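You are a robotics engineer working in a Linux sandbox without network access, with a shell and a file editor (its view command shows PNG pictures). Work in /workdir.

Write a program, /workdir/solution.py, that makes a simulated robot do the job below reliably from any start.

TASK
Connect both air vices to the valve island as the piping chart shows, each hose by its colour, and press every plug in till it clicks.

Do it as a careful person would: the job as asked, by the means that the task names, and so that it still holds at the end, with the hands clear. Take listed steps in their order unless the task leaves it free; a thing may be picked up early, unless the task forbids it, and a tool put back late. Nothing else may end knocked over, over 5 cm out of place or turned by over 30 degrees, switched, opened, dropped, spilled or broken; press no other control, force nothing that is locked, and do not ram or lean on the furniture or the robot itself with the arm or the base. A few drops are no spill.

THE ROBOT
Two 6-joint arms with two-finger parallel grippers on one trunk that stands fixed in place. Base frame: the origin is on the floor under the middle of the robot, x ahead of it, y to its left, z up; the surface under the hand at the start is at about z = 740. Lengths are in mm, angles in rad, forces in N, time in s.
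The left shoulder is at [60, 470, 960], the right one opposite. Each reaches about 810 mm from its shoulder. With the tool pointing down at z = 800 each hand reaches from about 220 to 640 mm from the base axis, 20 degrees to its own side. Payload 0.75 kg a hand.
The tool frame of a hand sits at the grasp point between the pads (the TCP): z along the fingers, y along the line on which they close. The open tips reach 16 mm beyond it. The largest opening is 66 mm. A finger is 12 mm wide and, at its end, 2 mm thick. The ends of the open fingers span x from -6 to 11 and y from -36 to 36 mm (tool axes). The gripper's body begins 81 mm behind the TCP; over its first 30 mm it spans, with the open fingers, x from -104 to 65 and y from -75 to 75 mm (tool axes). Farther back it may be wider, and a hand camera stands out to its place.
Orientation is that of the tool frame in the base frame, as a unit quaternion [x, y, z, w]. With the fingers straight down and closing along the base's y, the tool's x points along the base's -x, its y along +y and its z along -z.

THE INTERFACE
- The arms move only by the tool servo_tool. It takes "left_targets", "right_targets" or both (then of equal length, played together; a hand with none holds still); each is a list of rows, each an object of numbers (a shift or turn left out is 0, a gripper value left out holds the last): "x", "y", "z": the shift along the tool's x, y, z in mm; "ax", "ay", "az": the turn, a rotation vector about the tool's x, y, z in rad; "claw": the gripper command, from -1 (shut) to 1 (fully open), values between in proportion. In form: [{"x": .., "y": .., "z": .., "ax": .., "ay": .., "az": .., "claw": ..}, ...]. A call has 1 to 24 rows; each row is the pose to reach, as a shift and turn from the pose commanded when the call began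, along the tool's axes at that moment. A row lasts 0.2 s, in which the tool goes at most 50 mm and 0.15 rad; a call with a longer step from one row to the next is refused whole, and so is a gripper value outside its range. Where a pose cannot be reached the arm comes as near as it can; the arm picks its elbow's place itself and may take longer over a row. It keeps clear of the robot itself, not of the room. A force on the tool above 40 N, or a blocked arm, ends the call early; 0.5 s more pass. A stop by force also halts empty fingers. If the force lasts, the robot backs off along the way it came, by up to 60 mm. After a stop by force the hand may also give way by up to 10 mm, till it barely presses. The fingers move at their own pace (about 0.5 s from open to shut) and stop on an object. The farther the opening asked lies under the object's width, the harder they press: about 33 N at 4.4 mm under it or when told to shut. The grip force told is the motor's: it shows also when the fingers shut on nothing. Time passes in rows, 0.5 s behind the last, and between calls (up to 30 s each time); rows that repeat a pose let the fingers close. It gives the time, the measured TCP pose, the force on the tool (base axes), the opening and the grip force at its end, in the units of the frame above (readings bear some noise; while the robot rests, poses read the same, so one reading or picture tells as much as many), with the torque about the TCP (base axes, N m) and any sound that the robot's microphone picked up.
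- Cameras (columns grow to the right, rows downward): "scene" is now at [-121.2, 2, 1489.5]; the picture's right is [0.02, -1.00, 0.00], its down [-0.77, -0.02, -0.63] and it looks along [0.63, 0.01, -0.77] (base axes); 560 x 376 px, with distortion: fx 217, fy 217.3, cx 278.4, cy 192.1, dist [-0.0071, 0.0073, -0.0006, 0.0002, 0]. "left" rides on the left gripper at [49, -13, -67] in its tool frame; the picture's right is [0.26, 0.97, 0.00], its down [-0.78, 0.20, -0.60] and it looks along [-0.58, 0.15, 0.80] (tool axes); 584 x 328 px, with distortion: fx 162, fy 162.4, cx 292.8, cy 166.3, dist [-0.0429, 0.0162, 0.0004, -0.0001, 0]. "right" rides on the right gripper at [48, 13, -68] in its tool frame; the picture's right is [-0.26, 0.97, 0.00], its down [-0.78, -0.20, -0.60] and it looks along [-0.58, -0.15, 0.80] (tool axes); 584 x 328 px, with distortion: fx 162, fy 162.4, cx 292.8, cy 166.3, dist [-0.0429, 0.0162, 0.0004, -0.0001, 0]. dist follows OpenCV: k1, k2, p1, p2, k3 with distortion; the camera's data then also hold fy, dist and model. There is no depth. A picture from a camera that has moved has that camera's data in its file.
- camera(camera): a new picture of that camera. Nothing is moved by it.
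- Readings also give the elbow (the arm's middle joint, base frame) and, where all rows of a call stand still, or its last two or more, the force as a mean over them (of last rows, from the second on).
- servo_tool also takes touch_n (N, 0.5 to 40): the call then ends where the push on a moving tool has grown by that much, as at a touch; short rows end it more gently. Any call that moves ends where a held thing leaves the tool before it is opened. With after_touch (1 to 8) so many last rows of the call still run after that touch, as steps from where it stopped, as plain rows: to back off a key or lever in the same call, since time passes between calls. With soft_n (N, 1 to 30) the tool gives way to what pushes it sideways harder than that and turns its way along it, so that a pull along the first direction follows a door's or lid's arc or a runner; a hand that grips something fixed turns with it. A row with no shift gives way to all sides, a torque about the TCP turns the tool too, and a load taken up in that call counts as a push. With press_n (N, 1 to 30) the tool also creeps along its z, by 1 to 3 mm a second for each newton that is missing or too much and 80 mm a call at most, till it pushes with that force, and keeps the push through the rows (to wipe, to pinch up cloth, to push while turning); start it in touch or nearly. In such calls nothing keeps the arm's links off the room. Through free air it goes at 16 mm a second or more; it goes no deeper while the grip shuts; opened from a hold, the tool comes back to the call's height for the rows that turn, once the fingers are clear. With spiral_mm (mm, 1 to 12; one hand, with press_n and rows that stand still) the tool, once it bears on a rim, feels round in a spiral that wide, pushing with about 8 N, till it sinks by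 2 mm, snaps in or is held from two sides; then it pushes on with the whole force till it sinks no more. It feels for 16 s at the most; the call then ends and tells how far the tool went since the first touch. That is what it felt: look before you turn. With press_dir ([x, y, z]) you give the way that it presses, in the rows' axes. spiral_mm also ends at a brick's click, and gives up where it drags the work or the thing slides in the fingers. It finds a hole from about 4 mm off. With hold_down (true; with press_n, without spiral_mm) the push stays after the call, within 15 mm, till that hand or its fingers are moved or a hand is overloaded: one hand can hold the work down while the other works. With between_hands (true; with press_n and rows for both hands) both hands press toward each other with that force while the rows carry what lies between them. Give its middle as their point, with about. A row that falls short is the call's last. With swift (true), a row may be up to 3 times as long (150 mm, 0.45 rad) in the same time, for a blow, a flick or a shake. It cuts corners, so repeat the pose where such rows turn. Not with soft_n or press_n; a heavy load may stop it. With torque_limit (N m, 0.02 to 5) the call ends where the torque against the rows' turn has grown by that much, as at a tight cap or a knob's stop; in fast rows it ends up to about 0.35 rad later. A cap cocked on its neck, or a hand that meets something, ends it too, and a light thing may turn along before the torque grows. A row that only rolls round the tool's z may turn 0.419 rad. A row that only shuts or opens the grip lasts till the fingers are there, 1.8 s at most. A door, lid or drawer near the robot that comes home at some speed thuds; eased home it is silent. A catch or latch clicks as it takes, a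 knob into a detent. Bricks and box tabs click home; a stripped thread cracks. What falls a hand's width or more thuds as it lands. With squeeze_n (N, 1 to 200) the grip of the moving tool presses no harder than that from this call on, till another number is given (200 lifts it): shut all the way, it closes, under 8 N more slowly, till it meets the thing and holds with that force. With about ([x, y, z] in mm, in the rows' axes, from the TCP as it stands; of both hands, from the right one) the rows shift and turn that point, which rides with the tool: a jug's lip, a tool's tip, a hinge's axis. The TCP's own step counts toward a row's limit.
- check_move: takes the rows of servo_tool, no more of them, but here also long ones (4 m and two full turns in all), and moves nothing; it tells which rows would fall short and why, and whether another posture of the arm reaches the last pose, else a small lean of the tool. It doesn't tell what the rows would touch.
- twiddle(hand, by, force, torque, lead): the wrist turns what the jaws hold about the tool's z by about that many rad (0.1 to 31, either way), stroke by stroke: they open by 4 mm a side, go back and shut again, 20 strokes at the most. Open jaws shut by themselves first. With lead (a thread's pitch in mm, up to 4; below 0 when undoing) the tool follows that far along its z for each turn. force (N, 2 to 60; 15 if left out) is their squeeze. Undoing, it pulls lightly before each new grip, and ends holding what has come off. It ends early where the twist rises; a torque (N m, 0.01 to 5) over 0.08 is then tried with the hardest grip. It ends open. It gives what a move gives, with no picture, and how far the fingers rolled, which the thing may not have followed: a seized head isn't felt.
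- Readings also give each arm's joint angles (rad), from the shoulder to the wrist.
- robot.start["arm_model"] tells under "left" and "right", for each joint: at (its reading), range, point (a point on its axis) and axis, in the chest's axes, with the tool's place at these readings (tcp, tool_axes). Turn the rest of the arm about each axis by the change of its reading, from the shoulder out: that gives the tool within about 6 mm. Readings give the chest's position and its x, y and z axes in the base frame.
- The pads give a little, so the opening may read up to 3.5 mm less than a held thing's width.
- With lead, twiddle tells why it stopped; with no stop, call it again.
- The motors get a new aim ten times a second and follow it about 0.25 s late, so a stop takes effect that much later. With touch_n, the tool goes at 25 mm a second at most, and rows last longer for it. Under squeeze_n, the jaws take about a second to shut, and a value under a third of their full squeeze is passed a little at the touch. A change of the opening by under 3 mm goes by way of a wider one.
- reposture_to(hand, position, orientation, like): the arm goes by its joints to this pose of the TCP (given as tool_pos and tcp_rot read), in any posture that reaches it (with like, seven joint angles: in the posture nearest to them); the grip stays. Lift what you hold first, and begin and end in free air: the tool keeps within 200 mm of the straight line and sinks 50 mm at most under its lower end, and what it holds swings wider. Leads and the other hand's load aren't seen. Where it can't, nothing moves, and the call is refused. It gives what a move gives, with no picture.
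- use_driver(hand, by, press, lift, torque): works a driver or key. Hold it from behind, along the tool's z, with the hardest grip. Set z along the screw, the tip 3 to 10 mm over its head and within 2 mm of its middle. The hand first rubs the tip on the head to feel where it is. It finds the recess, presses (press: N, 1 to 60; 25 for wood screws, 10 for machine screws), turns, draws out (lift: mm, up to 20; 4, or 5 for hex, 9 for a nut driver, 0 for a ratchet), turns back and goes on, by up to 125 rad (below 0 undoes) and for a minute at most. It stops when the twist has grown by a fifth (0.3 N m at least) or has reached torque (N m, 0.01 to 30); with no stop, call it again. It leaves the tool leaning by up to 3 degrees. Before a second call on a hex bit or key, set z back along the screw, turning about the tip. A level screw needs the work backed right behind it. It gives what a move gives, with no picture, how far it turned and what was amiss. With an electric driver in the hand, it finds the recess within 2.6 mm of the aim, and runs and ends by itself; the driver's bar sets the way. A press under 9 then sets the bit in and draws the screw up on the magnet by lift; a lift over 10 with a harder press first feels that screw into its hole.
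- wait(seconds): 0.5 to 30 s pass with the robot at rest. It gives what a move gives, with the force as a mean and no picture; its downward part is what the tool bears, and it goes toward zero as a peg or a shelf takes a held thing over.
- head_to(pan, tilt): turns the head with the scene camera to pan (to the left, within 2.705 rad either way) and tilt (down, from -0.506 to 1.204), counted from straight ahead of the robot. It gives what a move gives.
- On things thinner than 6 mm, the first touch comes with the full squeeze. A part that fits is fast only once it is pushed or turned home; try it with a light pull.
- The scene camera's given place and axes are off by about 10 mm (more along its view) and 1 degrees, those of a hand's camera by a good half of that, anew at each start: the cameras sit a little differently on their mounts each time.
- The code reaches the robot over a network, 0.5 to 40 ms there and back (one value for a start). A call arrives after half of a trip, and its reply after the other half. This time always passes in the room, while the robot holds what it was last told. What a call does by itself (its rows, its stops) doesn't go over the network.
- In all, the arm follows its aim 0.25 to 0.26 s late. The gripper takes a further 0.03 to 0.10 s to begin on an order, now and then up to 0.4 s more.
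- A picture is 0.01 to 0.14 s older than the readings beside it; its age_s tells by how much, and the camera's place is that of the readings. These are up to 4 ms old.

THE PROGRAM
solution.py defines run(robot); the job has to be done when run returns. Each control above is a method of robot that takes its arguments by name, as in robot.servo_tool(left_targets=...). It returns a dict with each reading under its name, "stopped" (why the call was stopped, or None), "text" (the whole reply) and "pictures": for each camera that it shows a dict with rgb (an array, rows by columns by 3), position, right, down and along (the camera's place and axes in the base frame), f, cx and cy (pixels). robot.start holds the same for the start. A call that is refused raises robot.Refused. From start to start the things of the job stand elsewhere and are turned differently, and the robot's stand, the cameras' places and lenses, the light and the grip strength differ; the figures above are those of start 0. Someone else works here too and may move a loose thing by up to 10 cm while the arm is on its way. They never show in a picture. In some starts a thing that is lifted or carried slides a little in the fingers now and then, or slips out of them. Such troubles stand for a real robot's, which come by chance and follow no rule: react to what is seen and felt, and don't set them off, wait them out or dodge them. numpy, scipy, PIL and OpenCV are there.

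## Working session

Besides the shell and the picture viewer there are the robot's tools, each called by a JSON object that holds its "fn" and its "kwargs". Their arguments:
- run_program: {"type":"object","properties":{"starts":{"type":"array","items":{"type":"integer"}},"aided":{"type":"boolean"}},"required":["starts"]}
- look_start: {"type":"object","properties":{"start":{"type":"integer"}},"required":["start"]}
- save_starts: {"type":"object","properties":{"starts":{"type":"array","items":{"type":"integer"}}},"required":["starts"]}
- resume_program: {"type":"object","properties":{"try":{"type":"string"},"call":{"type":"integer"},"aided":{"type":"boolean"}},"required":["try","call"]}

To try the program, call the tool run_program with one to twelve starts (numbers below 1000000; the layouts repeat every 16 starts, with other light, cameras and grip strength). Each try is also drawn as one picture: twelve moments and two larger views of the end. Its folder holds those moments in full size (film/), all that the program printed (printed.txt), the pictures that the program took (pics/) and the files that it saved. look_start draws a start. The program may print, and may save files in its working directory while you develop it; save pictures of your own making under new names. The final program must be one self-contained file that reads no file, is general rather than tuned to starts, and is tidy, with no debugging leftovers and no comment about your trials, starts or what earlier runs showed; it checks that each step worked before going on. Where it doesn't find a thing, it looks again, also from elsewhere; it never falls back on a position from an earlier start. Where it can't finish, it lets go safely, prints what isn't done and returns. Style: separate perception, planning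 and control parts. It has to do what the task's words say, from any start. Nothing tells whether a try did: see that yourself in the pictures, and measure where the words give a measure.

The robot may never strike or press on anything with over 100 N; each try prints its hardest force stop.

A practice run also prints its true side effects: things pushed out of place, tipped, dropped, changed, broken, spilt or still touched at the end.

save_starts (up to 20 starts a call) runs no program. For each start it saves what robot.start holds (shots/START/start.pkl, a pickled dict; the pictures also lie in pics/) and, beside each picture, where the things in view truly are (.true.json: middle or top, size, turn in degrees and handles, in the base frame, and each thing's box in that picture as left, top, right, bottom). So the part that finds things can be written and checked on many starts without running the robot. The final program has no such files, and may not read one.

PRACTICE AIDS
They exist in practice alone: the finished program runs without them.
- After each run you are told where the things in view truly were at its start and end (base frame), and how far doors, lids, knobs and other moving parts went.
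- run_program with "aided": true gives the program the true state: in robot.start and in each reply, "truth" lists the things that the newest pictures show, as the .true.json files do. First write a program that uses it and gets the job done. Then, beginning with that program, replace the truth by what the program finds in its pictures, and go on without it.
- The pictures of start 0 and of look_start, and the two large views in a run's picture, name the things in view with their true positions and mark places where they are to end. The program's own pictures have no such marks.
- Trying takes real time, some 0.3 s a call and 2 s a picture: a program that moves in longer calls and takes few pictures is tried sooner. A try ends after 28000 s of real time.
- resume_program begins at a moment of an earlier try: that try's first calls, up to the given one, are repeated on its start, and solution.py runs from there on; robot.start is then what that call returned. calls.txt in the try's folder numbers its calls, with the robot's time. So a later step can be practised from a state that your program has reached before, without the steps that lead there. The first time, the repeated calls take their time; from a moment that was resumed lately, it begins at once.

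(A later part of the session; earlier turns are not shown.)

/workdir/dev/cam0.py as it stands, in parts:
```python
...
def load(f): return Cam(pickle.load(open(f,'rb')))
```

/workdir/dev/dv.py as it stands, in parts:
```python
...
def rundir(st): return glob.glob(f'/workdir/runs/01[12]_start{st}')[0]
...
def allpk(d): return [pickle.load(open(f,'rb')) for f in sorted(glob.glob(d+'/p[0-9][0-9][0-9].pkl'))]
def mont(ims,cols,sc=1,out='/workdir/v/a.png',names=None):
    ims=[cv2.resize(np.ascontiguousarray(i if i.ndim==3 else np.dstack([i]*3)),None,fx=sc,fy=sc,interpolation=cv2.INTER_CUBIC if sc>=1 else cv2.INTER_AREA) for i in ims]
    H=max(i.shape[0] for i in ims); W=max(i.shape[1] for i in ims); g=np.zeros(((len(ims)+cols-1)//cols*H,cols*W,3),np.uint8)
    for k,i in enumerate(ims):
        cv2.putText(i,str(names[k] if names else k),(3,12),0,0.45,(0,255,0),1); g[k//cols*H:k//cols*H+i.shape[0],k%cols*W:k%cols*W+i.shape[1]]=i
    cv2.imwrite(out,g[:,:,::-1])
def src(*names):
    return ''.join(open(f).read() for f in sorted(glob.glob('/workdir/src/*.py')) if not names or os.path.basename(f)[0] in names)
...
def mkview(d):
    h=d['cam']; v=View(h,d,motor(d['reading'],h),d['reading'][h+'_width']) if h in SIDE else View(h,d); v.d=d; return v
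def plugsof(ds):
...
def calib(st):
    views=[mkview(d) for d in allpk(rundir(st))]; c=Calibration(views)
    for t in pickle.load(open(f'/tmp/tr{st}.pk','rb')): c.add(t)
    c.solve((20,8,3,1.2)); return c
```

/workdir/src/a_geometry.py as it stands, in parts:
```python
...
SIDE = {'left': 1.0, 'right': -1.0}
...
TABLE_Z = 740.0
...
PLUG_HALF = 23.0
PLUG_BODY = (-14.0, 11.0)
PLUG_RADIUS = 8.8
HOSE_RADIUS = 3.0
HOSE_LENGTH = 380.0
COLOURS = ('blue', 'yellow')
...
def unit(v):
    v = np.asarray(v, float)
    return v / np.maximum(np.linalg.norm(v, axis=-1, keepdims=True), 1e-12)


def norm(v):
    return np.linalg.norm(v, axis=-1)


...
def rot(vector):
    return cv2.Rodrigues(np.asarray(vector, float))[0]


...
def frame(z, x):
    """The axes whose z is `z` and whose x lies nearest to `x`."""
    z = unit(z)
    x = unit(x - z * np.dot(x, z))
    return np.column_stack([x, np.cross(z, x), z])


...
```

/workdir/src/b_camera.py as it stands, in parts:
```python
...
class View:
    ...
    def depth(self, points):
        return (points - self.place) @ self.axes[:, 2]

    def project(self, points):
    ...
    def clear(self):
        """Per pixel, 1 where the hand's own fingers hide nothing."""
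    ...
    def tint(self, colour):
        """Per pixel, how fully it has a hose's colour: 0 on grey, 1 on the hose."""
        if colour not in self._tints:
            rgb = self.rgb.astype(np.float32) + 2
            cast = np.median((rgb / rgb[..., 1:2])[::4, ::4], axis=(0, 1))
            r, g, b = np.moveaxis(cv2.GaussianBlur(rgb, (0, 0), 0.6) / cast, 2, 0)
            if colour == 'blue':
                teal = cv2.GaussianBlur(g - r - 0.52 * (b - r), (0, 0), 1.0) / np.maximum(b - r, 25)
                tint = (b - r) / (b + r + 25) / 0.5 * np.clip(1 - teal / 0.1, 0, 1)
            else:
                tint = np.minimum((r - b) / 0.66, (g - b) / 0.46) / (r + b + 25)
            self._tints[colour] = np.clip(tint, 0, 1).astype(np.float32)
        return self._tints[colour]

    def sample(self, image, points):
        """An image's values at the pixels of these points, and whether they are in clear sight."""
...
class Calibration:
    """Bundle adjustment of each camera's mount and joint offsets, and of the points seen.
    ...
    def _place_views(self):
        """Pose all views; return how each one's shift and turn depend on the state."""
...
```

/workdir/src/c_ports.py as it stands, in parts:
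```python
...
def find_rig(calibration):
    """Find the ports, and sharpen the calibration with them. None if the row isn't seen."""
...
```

View /workdir/v/a.png

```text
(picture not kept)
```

```bash
cd /workdir; cat > dev/c8.py <<'E'
exec(open('/workdir/dev/dv.py').read()); exec(src('a','b','c'))
for st in range(16):
    c=calib(st); rig=find_rig(c); PL=plugsof([v.d for v in c.views]); o=[]
    pickle.dump((c.state,rig.middle,rig.axes,rig.ports),open(f'/tmp/cal{st}.pk','wb'))
    for n in c.names:
        S={'blue':[],'plate':[]}
        for v in c.views:
            if v.name!=n: continue
            rgb=v.rgb.astype(np.float32)+2; cast=np.median((rgb/rgb[...,1:2])[::4,::4],axis=(0,1)); f=cv2.GaussianBlur(rgb,(0,0),1.0)/cast
            def add(k,P):
                val,seen=v.sample(f,np.array(P,float)); val=val[seen]; r,g,b=val.T; ok=(b-r)/(b+r+25)>0.35; S[k]+=list(((g-r)/(b-r+1e-6))[ok])
            rng=np.random.default_rng(0)
            for col,p,a in PL:
                if col=='blue' and p[0]<440 and (n=='scene' or norm(p-v.place)<330): add(col,p+rng.uniform(-10,10,(60,3)))
            add('plate',rig.middle+(rng.uniform([-52,170,10],[-35,410,10],(200,3))*np.c_[np.ones(200),rng.choice([-1,1],200),np.ones(200)])@rig.axes.T)
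        o+=[n[0],np.percentile(S['blue'],[50,90]) if S['blue'] else None,np.percentile(S['plate'],[10,50])]
    print(st,*o)
E
python3 dev/c8.py
```

```text
0 l [0.45 0.46] [0.53 0.56] r [0.44 0.46] [0.53 0.56] s [0.44 0.45] [0.56 0.58]
1 l [0.45 0.46] [0.53 0.56] r [0.44 0.46] [0.53 0.55] s [0.44 0.46] [0.55 0.57]
2 l [0.44 0.46] [0.54 0.56] r [0.43 0.47] [0.52 0.55] s [0.44 0.45] [0.56 0.57]
3 l [0.44 0.47] [0.54 0.56] r [0.44 0.47] [0.53 0.55] s [0.45 0.45] [0.55 0.57]
4 l [0.44 0.46] [0.54 0.55] r [0.44 0.46] [0.52 0.55] s [0.44 0.45] [0.56 0.57]
5 l [0.43 0.46] [0.53 0.55] r [0.45 0.46] [0.54 0.56] s [0.43 0.45] [0.56 0.57]
6 l [0.46 0.48] [0.54 0.56] r [0.45 0.47] [0.53 0.56] s [0.45 0.46] [0.57 0.58]
7 l [0.43 0.46] [0.53 0.56] r [0.44 0.47] [0.51 0.55] s [0.44 0.45] [0.56 0.57]
8 l [0.44 0.47] [0.55 0.57] r [0.44 0.47] [0.54 0.56] s [0.46 0.47] [0.57 0.58]
9 l [0.43 0.46] [0.55 0.57] r [0.45 0.47] [0.54 0.57] s [0.45 0.46] [0.56 0.59]
10 l [0.43 0.45] [0.53 0.56] r [0.44 0.46] [0.52 0.56] s [0.45 0.46] [0.56 0.57]
11 l [0.44 0.46] [0.53 0.56] r [0.43 0.46] [0.52 0.55] s [0.44 0.45] [0.56 0.57]
12 l [0.45 0.47] [0.53 0.56] r [0.46 0.48] [0.53 0.56] s [0.44 0.45] [0.56 0.58]
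13 l [0.45 0.47] [0.54 0.56] r [0.44 0.46] [0.53 0.56] s [0.44 0.45] [0.56 0.58]
14 l [0.46 0.48] [0.55 0.57] r [0.44 0.47] [0.54 0.57] s [0.45 0.46] [0.56 0.57]
15 l [0.42 0.45] [0.52 0.54] r [0.44 0.45] [0.51 0.55] s [0.43 0.44] [0.55 0.56]
```

```bash
cd /workdir; python3 - <<'E'
s=open('src/b_camera.py').read()
s=s.replace('''                teal = cv2.GaussianBlur(g - r - 0.52 * (b - r), (0, 0), 1.0) / np.maximum(b - r, 25)
                tint = (b - r) / (b + r + 25) / 0.5 * np.clip(1 - teal / 0.1, 0, 1)
''','''                teal = cv2.GaussianBlur(g - r - 0.49 * (b - r), (0, 0), 1.0) / np.maximum(b - r, 25)
                tint = (b - r) / (b + r + 25) / 0.5 * np.clip(1 - teal / 0.05, 0, 1)
''')
open('src/b_camera.py','w').write(s)
E
cat > src/d_hoses.py <<'E'


# ======================================================================================
# Perception: plugs and hoses
# ======================================================================================

@dataclass
class Plug:
    """A plug's middle and the direction of its stem; `port` names the port that it sits in."""
    colour: str
    middle: np.ndarray
    axis: np.ndarray
    port: str = None

    @property
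    def tip(self):
        return self.middle + PLUG_HALF * self.axis

    @property
    def tail(self):
        return self.middle - PLUG_HALF * self.axis


@dataclass
class Hose:
    """Two plugs and the course of the hose from the first to the second."""
    plugs: tuple
    course: np.ndarray
    fit: float


def sphere_directions(count):
    k = np.arange(count) + 0.5
    z = 1 - 2 * k / count
    turn = k * np.pi * (3 - np.sqrt(5))
    return np.column_stack([np.sqrt(1 - z * z) * np.cos(turn), np.sqrt(1 - z * z) * np.sin(turn), z])


def mean_over_views(views, images, points, doubt=0.3):
    """The images' mean value at the points; sharper views count for more, and `doubt` as zero."""
    total, weights = 0.0, doubt
    for view, image in zip(views, images):
        values, seen = view.sample(image, points)
        weight = seen * np.clip(view.focal[0] / np.maximum(view.depth(points), 50), 0.4, 1.0)
        total, weights = total + weight * values, weights + weight
    return total / weights


def outside_rod(origin, rays, middle, axis, span, radius):
    """How far each ray passes outside a round rod, in mm; below zero where it hits it."""
    centre = middle + axis * (span[0] + span[1]) / 2 - origin
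    slant = rays @ axis
    broadside = np.sqrt(np.maximum(1 - slant ** 2, 1e-4))
    along = np.abs(centre @ axis - (rays @ centre) * slant) / broadside
    across = np.abs(rays @ np.cross(axis, centre)) / broadside
    cap = np.abs(slant) * np.sqrt(np.maximum(radius ** 2 - across ** 2, 0))
    return np.maximum(across - radius, along - broadside * (span[1] - span[0]) / 2 - cap)


class PlugWindow:
    """The pixels of one view round a plug, to be compared with the plug's outline."""

    def __init__(self, view, plug, margin):
        self.view = view
        self.grain = view.depth(plug.middle) / view.focal[0]
        stride = max(int(0.8 / self.grain), 1)
        reach = int(2.2 * (45 + margin) / self.grain)
        centre = np.round(view.project(plug.middle)).astype(int)
        low, high = np.maximum(centre - reach, 1), np.minimum(centre + reach, view.size - 1)
        u, v = np.mgrid[low[0]:max(high[0], low[0]):stride, low[1]:max(high[1], low[1]):stride].reshape(2, -1)
        self.rays, self.tint = np.zeros((0, 3)), np.zeros(0)
        if len(u):
            rays = view.rays(np.column_stack([u, v]))
            near = outside_rod(view.place, rays, plug.middle, plug.axis, (-40, PLUG_BODY[1]), PLUG_RADIUS) < margin
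            near &= view.clear()[v, u] > 0
            self.rays, self.tint = rays[near], view.tint(plug.colour)[v[near], u[near]]
        if len(self.tint):
            self.tint = np.minimum(self.tint / np.clip(np.percentile(self.tint, 88), 0.55, 1.0), 1)

    def outline(self, middle, axis, softness):
        """How much of each pixel the plug's body and the hose's end would fill."""
        origin = self.view.place
        body = outside_rod(origin, self.rays, middle, axis, PLUG_BODY, PLUG_RADIUS)
        hose = outside_rod(origin, self.rays, middle, axis, (-36, -PLUG_HALF), HOSE_RADIUS)
        blur = max(0.7 * self.grain, softness)
        return 0.5 - 0.5 * np.tanh(np.minimum(body, hose) / (2 * blur))

    def weights(self, middle, axis):
        """Zero where the pixel shows bare metal or the hose's further course."""
        origin = self.view.place
        stem = outside_rod(origin, self.rays, middle, axis, (PLUG_BODY[1], PLUG_HALF), 3.0)
        ferrule = outside_rod(origin, self.rays, middle, axis, (-PLUG_HALF, PLUG_BODY[0]), 4.0)
        beyond = outside_rod(origin, self.rays, middle, axis, (-80, -34), 14.0)
        body = outside_rod(origin, self.rays, middle, axis, PLUG_BODY, PLUG_RADIUS)
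        return ((np.minimum(stem, ferrule) > 0) & ((beyond > 0) | (body < 2))).astype(float)


def fit_plug(views, plug, shift_spread, turn_spread, margin=7.0):
    """Fit a plug's outline to the views; return the plug and the share of its body that matches.

    The spreads are 3 x 3 matrices whose columns span the error that the guess may have.
    """
    def moved(x):
        return plug.middle + shift_spread @ x[:3], rot(turn_spread @ x[3:]) @ plug.axis

    facing = [view for view in views if view.depth(plug.middle) > max(40, 0.4 * norm(plug.middle - view.place))]
    x, match = np.zeros(6), 0.0
    for softness, border in ((1.5, margin + 3), (0.6, 6.0), (0.3, 4.0)):
        middle, axis = moved(x)
        windows = [PlugWindow(view, Plug(plug.colour, middle, axis), border) for view in facing]
        windows = [w for w in windows if len(w.tint) > 12 and w.tint.max() > 0.5]
        if not windows:
            return plug, 0.0
        weights = [w.weights(middle, axis) for w in windows]

        def misses(y):
            parts = [weight * (w.outline(*moved(y), softness) - w.tint) for w, weight in zip(windows, weights)]
            return np.concatenate([2.0 * part for part in parts] + [y])

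        x = optimize.least_squares(misses, x, x_scale=1.0, diff_step=None, max_nfev=12, method='trf').x
        filled = np.concatenate([weight * w.outline(*moved(x), softness) for w, weight in zip(windows, weights)])
        tint = np.concatenate([weight * w.tint for w, weight in zip(windows, weights)])
        match = np.minimum(filled, tint).sum() / max(np.maximum(filled, tint).sum(), 1.0)
    return Plug(plug.colour, *moved(x)), float(match)


def guess_axis(views, colour, middle):
    """The stem's direction: opposite to where the hose leaves the plug."""
    axes = sphere_directions(900)
    axes = axes[(axes[:, 2] < 0.5) & (middle[2] + PLUG_HALF * axes[:, 2] > TABLE_Z - 2)
                & (middle[2] - 45 * axes[:, 2] > TABLE_Z - 2)]
    stations = np.array([-48, -42, -36, -30, -10, 8, 30, 38.0])
    signs = np.array([1, 1, 1, 1, 0.5, 0.5, -0.5, -0.5])
    tints = [cv2.dilate(view.tint(colour), np.ones((2, 2), np.uint8)) for view in views]
    return axes[np.argmax(mean_over_views(views, tints, middle + stations[:, None] * axes[:, None]) @ signs)]


def plug_support(view, thickness, points):
    """Per point, how much this view's blob there is as thick as a plug, and the view's weight."""
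    values, seen = view.sample(thickness, points)
    scale = view.focal[0] / np.maximum(view.depth(points), 50)
    radius = values / scale
    return np.clip((radius - 3.2) / 2.5, 0, 1) * (radius < 16), seen * np.clip(scale, 0.4, 1.0)


def find_plugs(views, colour, known, top):
    """The loose plugs of one colour below the height `top`, apart from the known plugs."""
    grid = np.mgrid[170:680:5, -600:660:5, TABLE_Z + 8:top:5].reshape(3, -1).T.astype(np.float32)
    blobs = [(cv2.resize(view.tint(colour), None, fx=2, fy=2) > 0.5).astype(np.uint8) for view in views]
    thickness = [cv2.dilate(cv2.distanceTransform(blob, cv2.DIST_L2, 5), np.ones((5, 5)))[::2, ::2] / 2 for blob in blobs]
    supports = [plug_support(view, np.ascontiguousarray(t), grid) for view, t in zip(views, thickness)]
    support, weight = (np.array(part, np.float32) for part in zip(*supports))
    alive = (support > 0.3).sum(0) >= 2
    grid, support, weight = grid[alive], support[:, alive], weight[:, alive]

    def explain(plug):
        for k, view in enumerate(views):
            rays = unit(grid - view.place)
            support[k, outside_rod(view.place, rays, plug.middle, plug.axis, PLUG_BODY, PLUG_RADIUS) < 4] *= 0.3
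        support[:, norm(grid - plug.middle) < 16] = 0

    for plug in known:
        explain(plug)
    found = []
    for _ in range(12):
        score = (support * weight).sum(0) / (weight.sum(0) + 0.4)
        if len(found) + len(known) >= 5 or len(score) == 0 or score.max() < 0.42:
            break
        peak = grid[score.argmax()]
        near = (norm(grid - peak) < 11) & (score > 0.8 * score.max())
        middle = grid[near].mean(0).astype(float)
        plug, match = fit_plug(views, Plug(colour, middle, guess_axis(views, colour, middle)),
                               5 * np.eye(3), 0.25 * np.eye(3))
        support[:, norm(grid - peak) < 12] = 0
        if match > 0.5 and all(norm(plug.middle - other.middle) > 13 for other in known + [p for _, p in found]):
            found.append((match, plug))
            explain(plug)
    found.sort(key=lambda item: -item[0])
    return [plug for _, plug in found]


def trace_hose(views, ridges, start, ends):
    """Follow the hose from a plug; for each possible far plug, the best course and its fit."""
    step = 10.0
    count = int(HOSE_LENGTH / step)
    turns = np.array([[0, 0]] + [[bend * np.cos(a), bend * np.sin(a)] for bend, n in ((0.14, 6), (0.3, 10), (0.5, 12))
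                                 for a in np.arange(n) * 2 * np.pi / n])
    points = start.tail + np.r_[np.zeros((1, 3)), 2.5 * np.eye(3), -2.5 * np.eye(3)]
    headings, scores, courses = np.tile(-start.axis, (len(points), 1)), np.zeros(len(points)), points[:, None]
    results = [(-np.inf, None)] * len(ends)
    for k in range(1, count + 3):
        side = unit(np.cross(headings, [0.48, 0.05, 0.87]))
        ahead = unit(headings[:, None] + turns[:, :1] * side[:, None] + turns[:, 1:] * np.cross(headings, side)[:, None])
        reached = points[:, None] + step * ahead
        probes = np.stack([reached, reached - ahead * step / 2])
        gain = mean_over_views(views, ridges, probes, 0.15).mean(0) - 0.9 * np.sum(turns ** 2, 1)
        total = (scores[:, None] + gain - 0.3 * np.maximum(TABLE_Z - 1 - reached[..., 2], 0)).ravel()
        reached, ahead = reached.reshape(-1, 3), ahead.reshape(-1, 3)
        order = np.argsort(-total)[:3000]
        cells = np.round(np.column_stack([reached[order] / 4, ahead[order] * 2.5]) + 500) @ 1000.0 ** np.arange(-2, 4)
        keep = order[np.sort(np.unique(cells, return_index=True)[1])[:250]]
        points, headings, scores = reached[keep], ahead[keep], total[keep]
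        courses = np.concatenate([courses[keep // len(turns)], points[:, None]], 1)
        for n, end in enumerate(ends) if k >= count - 3 else ():
            fits = (scores - 0.25 * norm(points - end.tail) - 2 * norm(headings - end.axis) ** 2) / k
            if fits.max() > results[n][0]:
                results[n] = (float(fits.max()), courses[fits.argmax()])
    return results


def find_hoses(views, colour, plugs):
    """Pair the plugs of one colour into at most two hoses."""
    ridges = []
    for view in views:
        width = 15 if view.name in SIDE else 9
        ridge = cv2.morphologyEx(view.tint(colour), cv2.MORPH_TOPHAT, np.ones((width, width), np.uint8))
        ridges.append(np.minimum(cv2.GaussianBlur(np.maximum(ridge, 0.5 * view.tint(colour)), (0, 0), 0.8) / 0.7, 1))
    best = {}
    for i, start in enumerate(plugs):
        others = [j for j in range(len(plugs)) if j != i and norm(plugs[j].tail - start.tail) < HOSE_LENGTH + 15]
        for j, (fit, course) in zip(others, trace_hose(views, ridges, start, [plugs[j] for j in others]) if others else ()):
            pair = frozenset((i, j))
            if fit > 0.15 and (pair not in best or fit > best[pair].fit):
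                best[pair] = Hose((start, plugs[j]), course, fit)
    choices = [[pair] for pair in best] + [list(two) for two in itertools.combinations(best, 2) if not two[0] & two[1]]
    return [best[pair] for pair in max(choices, key=lambda pairs: sum(best[p].fit for p in pairs), default=[])]
E
cat >> dev/dv.py <<'E'
def calib2(st):
    views=[mkview(d) for d in allpk(rundir(st))]; c=Calibration(views); c.state,m,A,P=pickle.load(open(f'/tmp/cal{st}.pk','rb')); c._place_views(); return c,Rig(m,A,P)
def ang(a,b): return np.degrees(np.arccos(np.clip(a@b,-1,1)))
E
cat > dev/c9.py <<'E'
exec(open('/workdir/dev/dv.py').read()); exec(src('a','b','c','d'))
for st in map(int,sys.argv[1:]):
    c,rig=calib2(st); PL=plugsof([v.d for v in c.views]); views=[c.views[k] for k in (0,1,2,10,12,13,14,22,24)]
    for col in COLOURS:
        t0=time.time(); P=find_plugs(views,col,[],800); t1=time.time(); H=find_hoses(views,col,P)
        o=[]
        for p in P:
            t=min(PL,key=lambda t:norm(t[1]-p.middle)); o.append(f'{(p.middle-t[1]).round().astype(int)}{ang(p.axis,t[2]):.0f}')
        print(st,col[0],len(P),' '.join(o),[(round(h.fit,2),int(norm(h.plugs[0].middle-h.plugs[1].middle))) for h in H],round(t1-t0,1),round(time.time()-t1,1))
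E
python3 dev/c9.py $(seq 0 15)
```

```text
0 b 4 [ 0  2 -1]3 [2 2 0]6 [ 0  0 -1]1 [ 0  1 -2]8 [(0.76, 424), (0.71, 424)] 1.1 1.9
0 y 4 [1 1 0]5 [1 2 0]13 [-1  0 -1]5 [-1  0  2]11 [(0.85, 423), (0.67, 424)] 1.4 1.9
1 b 4 [ 5  0 -1]11 [ 5  0 -1]5 [ 6  1 -4]6 [ 5  0 -1]16 [(0.8, 424), (0.79, 426)] 1.4 1.9
1 y 4 [5 0 0]16 [ 5  0 -1]5 [4 0 0]8 [ 3  0 -2]21 [(0.68, 425), (0.78, 426)] 1.3 2.0
2 b 4 [-7  5 -1]3 [ 1  4 -3]2 [-1  4 -2]4 [-5  4 -1]5 [(0.83, 420), (0.83, 425)] 1.3 2.0
2 y 4 [0 4 0]2 [-2  6  0]18 [-6  5  0]13 [-6  4  0]10 [(0.78, 423), (0.7, 425)] 1.5 1.9
3 b 3 [ 5 -7  0]4 [-1 -3  2]8 [ 5 -4 -2]4 [(0.66, 417)] 0.9 1.5
3 y 4 [ 5 -4 -1]5 [ 0 -2  1]7 [ 1 -1  1]2 [ 3 -5  2]36 [(0.82, 424), (0.63, 422)] 1.4 1.9
4 b 4 [0 1 0]3 [-2  0 -2]3 [ 0  0 -1]1 [-1  0 -1]3 [(0.83, 425), (0.8, 426)] 1.3 1.9
4 y 4 [-3  0  2]20 [-1  0 -2]4 [ 0 -2 -3]6 [-1  2  0]3 [(0.7, 424), (0.81, 428)] 1.0 1.9
5 b 5 [5 4 0]2 [3 6 1]1 [ 0  4 -1]2 [ 1  3 -3]6 [ 5 87  6]38 [(0.73, 424), (0.82, 423)] 1.1 2.4
5 y 4 [4 7 0]4 [ 1  3 -1]15 [4 6 0]7 [-1  5  1]24 [(0.66, 424), (0.81, 424)] 1.2 1.9
6 b 5 [ 6  0 -2]19 [ 7  1 -1]2 [5 1 1]8 [ 8  0 -4]55 [-46 194  -4]21 [(0.78, 424), (0.63, 424)] 1.4 2.3
6 y 4 [7 2 0]8 [7 1 0]2 [ 6 -2  2]56 [ 8 -7 -8]147 [] 1.2 1.9
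7 b 5 [-5  1  0]4 [-3  2  0]10 [-6  2  0]3 [ 38 323   6]83 [-109  286   48]96 [(0.79, 425)] 1.1 2.4
7 y 4 [-1  2 -1]2 [ 0  3 -2]3 [-4  0  0]3 [-3  2  0]9 [(0.79, 423), (0.75, 425)] 1.2 1.9
8 b 5 [3 4 0]7 [ 0  4 -2]4 [-3  2  2]22 [ 3  4 -1]4 [-126  107    0]158 [(0.7, 425), (0.77, 424)] 1.2 2.3
8 y 4 [ 2  3 -1]9 [ 7  4 -3]7 [1 3 0]15 [6 4 0]8 [(0.77, 424), (0.69, 424)] 1.1 1.9
9 b 5 [-6 -2 -1]2 [-5 -4 -1]1 [-5 -2 -1]4 [-7  0  0]3 [-95 266  51]19 [(0.83, 425), (0.64, 423)] 1.3 2.3
9 y 4 [-6 -2  0]1 [-7 -2 -2]1 [-8 -2  0]16 [-5 -5  1]9 [(0.76, 425), (0.6, 424)] 1.1 1.8
10 b 5 [ 1 -3 -1]2 [ 0 -1  2]21 [ 2 -3 -1]2 [0 0 1]5 [-119  181    1]149 [(0.72, 423), (0.63, 418)] 1.5 2.3
10 y 5 [1 0 0]1 [ 0 -2 -1]1 [ 2 -3  0]2 [ 1 -3  0]9 [ -2 -62   1]149 [(0.78, 423), (0.73, 418)] 1.6 2.2
11 b 5 [-5 -7 -1]3 [-4 -5 -1]4 [ 1 -6  1]4 [-1 -8  4]26 [133 276  36]158 [(0.73, 424), (0.83, 425)] 1.1 2.3
11 y 4 [-2 -8  1]17 [-7 -7 -2]1 [-3 -7  1]4 [-7 -9 -1]6 [(0.71, 425), (0.81, 426)] 1.1 1.8
12 b 4 [ 2 -4  0]1 [ 2 -4  1]8 [ 0 -2 -1]5 [ 0 -5 -1]5 [(0.78, 426), (0.8, 424)] 1.0 1.8
12 y 4 [-1 -4 -1]3 [ 1 -3  0]12 [ 1 -5  0]7 [ 2 -1  4]103 [(0.79, 425)] 1.3 1.8
13 b 5 [ 1 -3  0]1 [ 7 -4 -1]12 [ 2 -2  0]6 [ 9 -3 -1]2 [ 95 355   7]100 [(0.83, 424), (0.85, 425)] 1.4 1.9
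13 y 4 [ 0 -4 -1]4 [ 2 -2 -1]3 [ 8 -4  0]8 [ 7 -4  1]61 [(0.65, 426), (0.74, 421)] 1.2 1.8
14 b 5 [3 3 2]5 [ 5  2 -2]3 [ 9  3 -1]3 [9 4 0]11 [-78 174   4]162 [(0.7, 425), (0.79, 425)] 1.3 2.3
14 y 4 [12  2 -1]4 [ 7  2 -1]12 [10  4  0]1 [13 -3 -9]51 [(0.76, 424), (0.54, 419)] 1.4 1.9
15 b 5 [-6  2  0]3 [-7  1 -2]0 [-10   1  -2]2 [-8  0 -2]6 [ 22 -31  -4]173 [(0.76, 424), (0.68, 425)] 1.4 2.3
15 y 4 [-6  1  0]3 [-9  0 -1]10 [-8  2  0]5 [-9  2 -2]1 [(0.79, 424), (0.64, 425)] 1.5 1.8
```

```bash
cd /workdir; cat >> dev/dv.py <<'E'
def crop(v,p,plugs,sz=150,mm=55,tint=None):
    c=v.project(p); r=max(int(mm*v.focal[0]/max(v.depth(p),30)),8); k=sz/(2*r)
    M=np.array([[k,0,sz/2-k*c[0]],[0,k,sz/2-k*c[1]]]); src_=v.rgb if tint is None else np.dstack([(v.tint(tint)*255*(0.4+0.6*v.clear())).astype(np.uint8)]*3)
    im=cv2.warpAffine(src_,M,(sz,sz),flags=cv2.INTER_CUBIC)
    for pl,col in plugs:
        B=frame(pl.axis,np.array([.3,.5,.8])); a=np.linspace(0,2*np.pi,24); ring=np.c_[np.cos(a),np.sin(a)]@B[:,:2].T
        for (s0,s1),rad_ in ((PLUG_BODY,PLUG_RADIUS),((PLUG_BODY[1],23),3)):
            P=np.r_[pl.middle+s0*pl.axis+rad_*ring,pl.middle+s1*pl.axis+rad_*ring]; uv=v.project(P)*k+M[:,2]
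            cv2.polylines(im,[cv2.convexHull(np.round(uv*8).astype(np.int32))],True,col,1,cv2.LINE_AA,3)
    return im
E
cat > dev/c10.py <<'E'
exec(open('/workdir/dev/dv.py').read()); exec(src('a','b','c','d'))
ims=[];names=[]
for st,col in ((6,'yellow'),(12,'yellow'),(13,'yellow'),(1,'yellow'),(14,'yellow'),(8,'blue')):
    c,rig=calib2(st); PL=plugsof([v.d for v in c.views]); views=[c.views[k] for k in (0,1,2,10,12,13,14,22,24)]
    P=find_plugs(views,col,[],800)
    for p in P:
        t=min(PL,key=lambda t:norm(t[1]-p.middle))
        if ang(p.axis,t[2])>18:
            print(st,p.middle,p.axis,t[2],guess_axis(views,col,p.middle))
            for v in views: ims.append(crop(v,p.middle,[(p,(255,0,0))])); names.append(f'{st}')
mont(ims,9,1.3,names=names)
E
python3 dev/c10.py
```

```text
6 [379.15 285.39 749.57] [0.64 0.75 0.2 ] [-0.25  0.97  0.  ] [ 0.68  0.73 -0.02]
6 [353.64 252.42 739.69] [-0.39 -0.82 -0.41] [0.04 1.   0.  ] [-0.71 -0.71 -0.06]
12 [ 421.14 -256.83  751.71] [0.89 0.26 0.38] [ 0.04 -1.    0.  ] [ 0.26 -0.96 -0.11]
13 [423.6  191.95 749.14] [ 0.48  0.47 -0.74] [0.04 1.   0.  ] [ 0.04  1.   -0.05]
1 [ 426.11 -264.74  746.13] [ 0.22 -0.92 -0.33] [ 0.09 -1.    0.  ] [ 0.22 -0.93 -0.31]
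14 [469.79 254.42 739.33] [ 0.49  0.61 -0.63] [0.04 1.   0.  ] [ 0.04  1.   -0.05]
8 [358.04 433.31 750.34] [-0.02  0.93  0.37] [0.09 1.   0.  ] [0.01 0.99 0.14]
8 [235.19 538.42 748.35] [-0.01 -0.93 -0.37] [0.09 1.   0.  ] [-0.1  -0.97  0.23]
```

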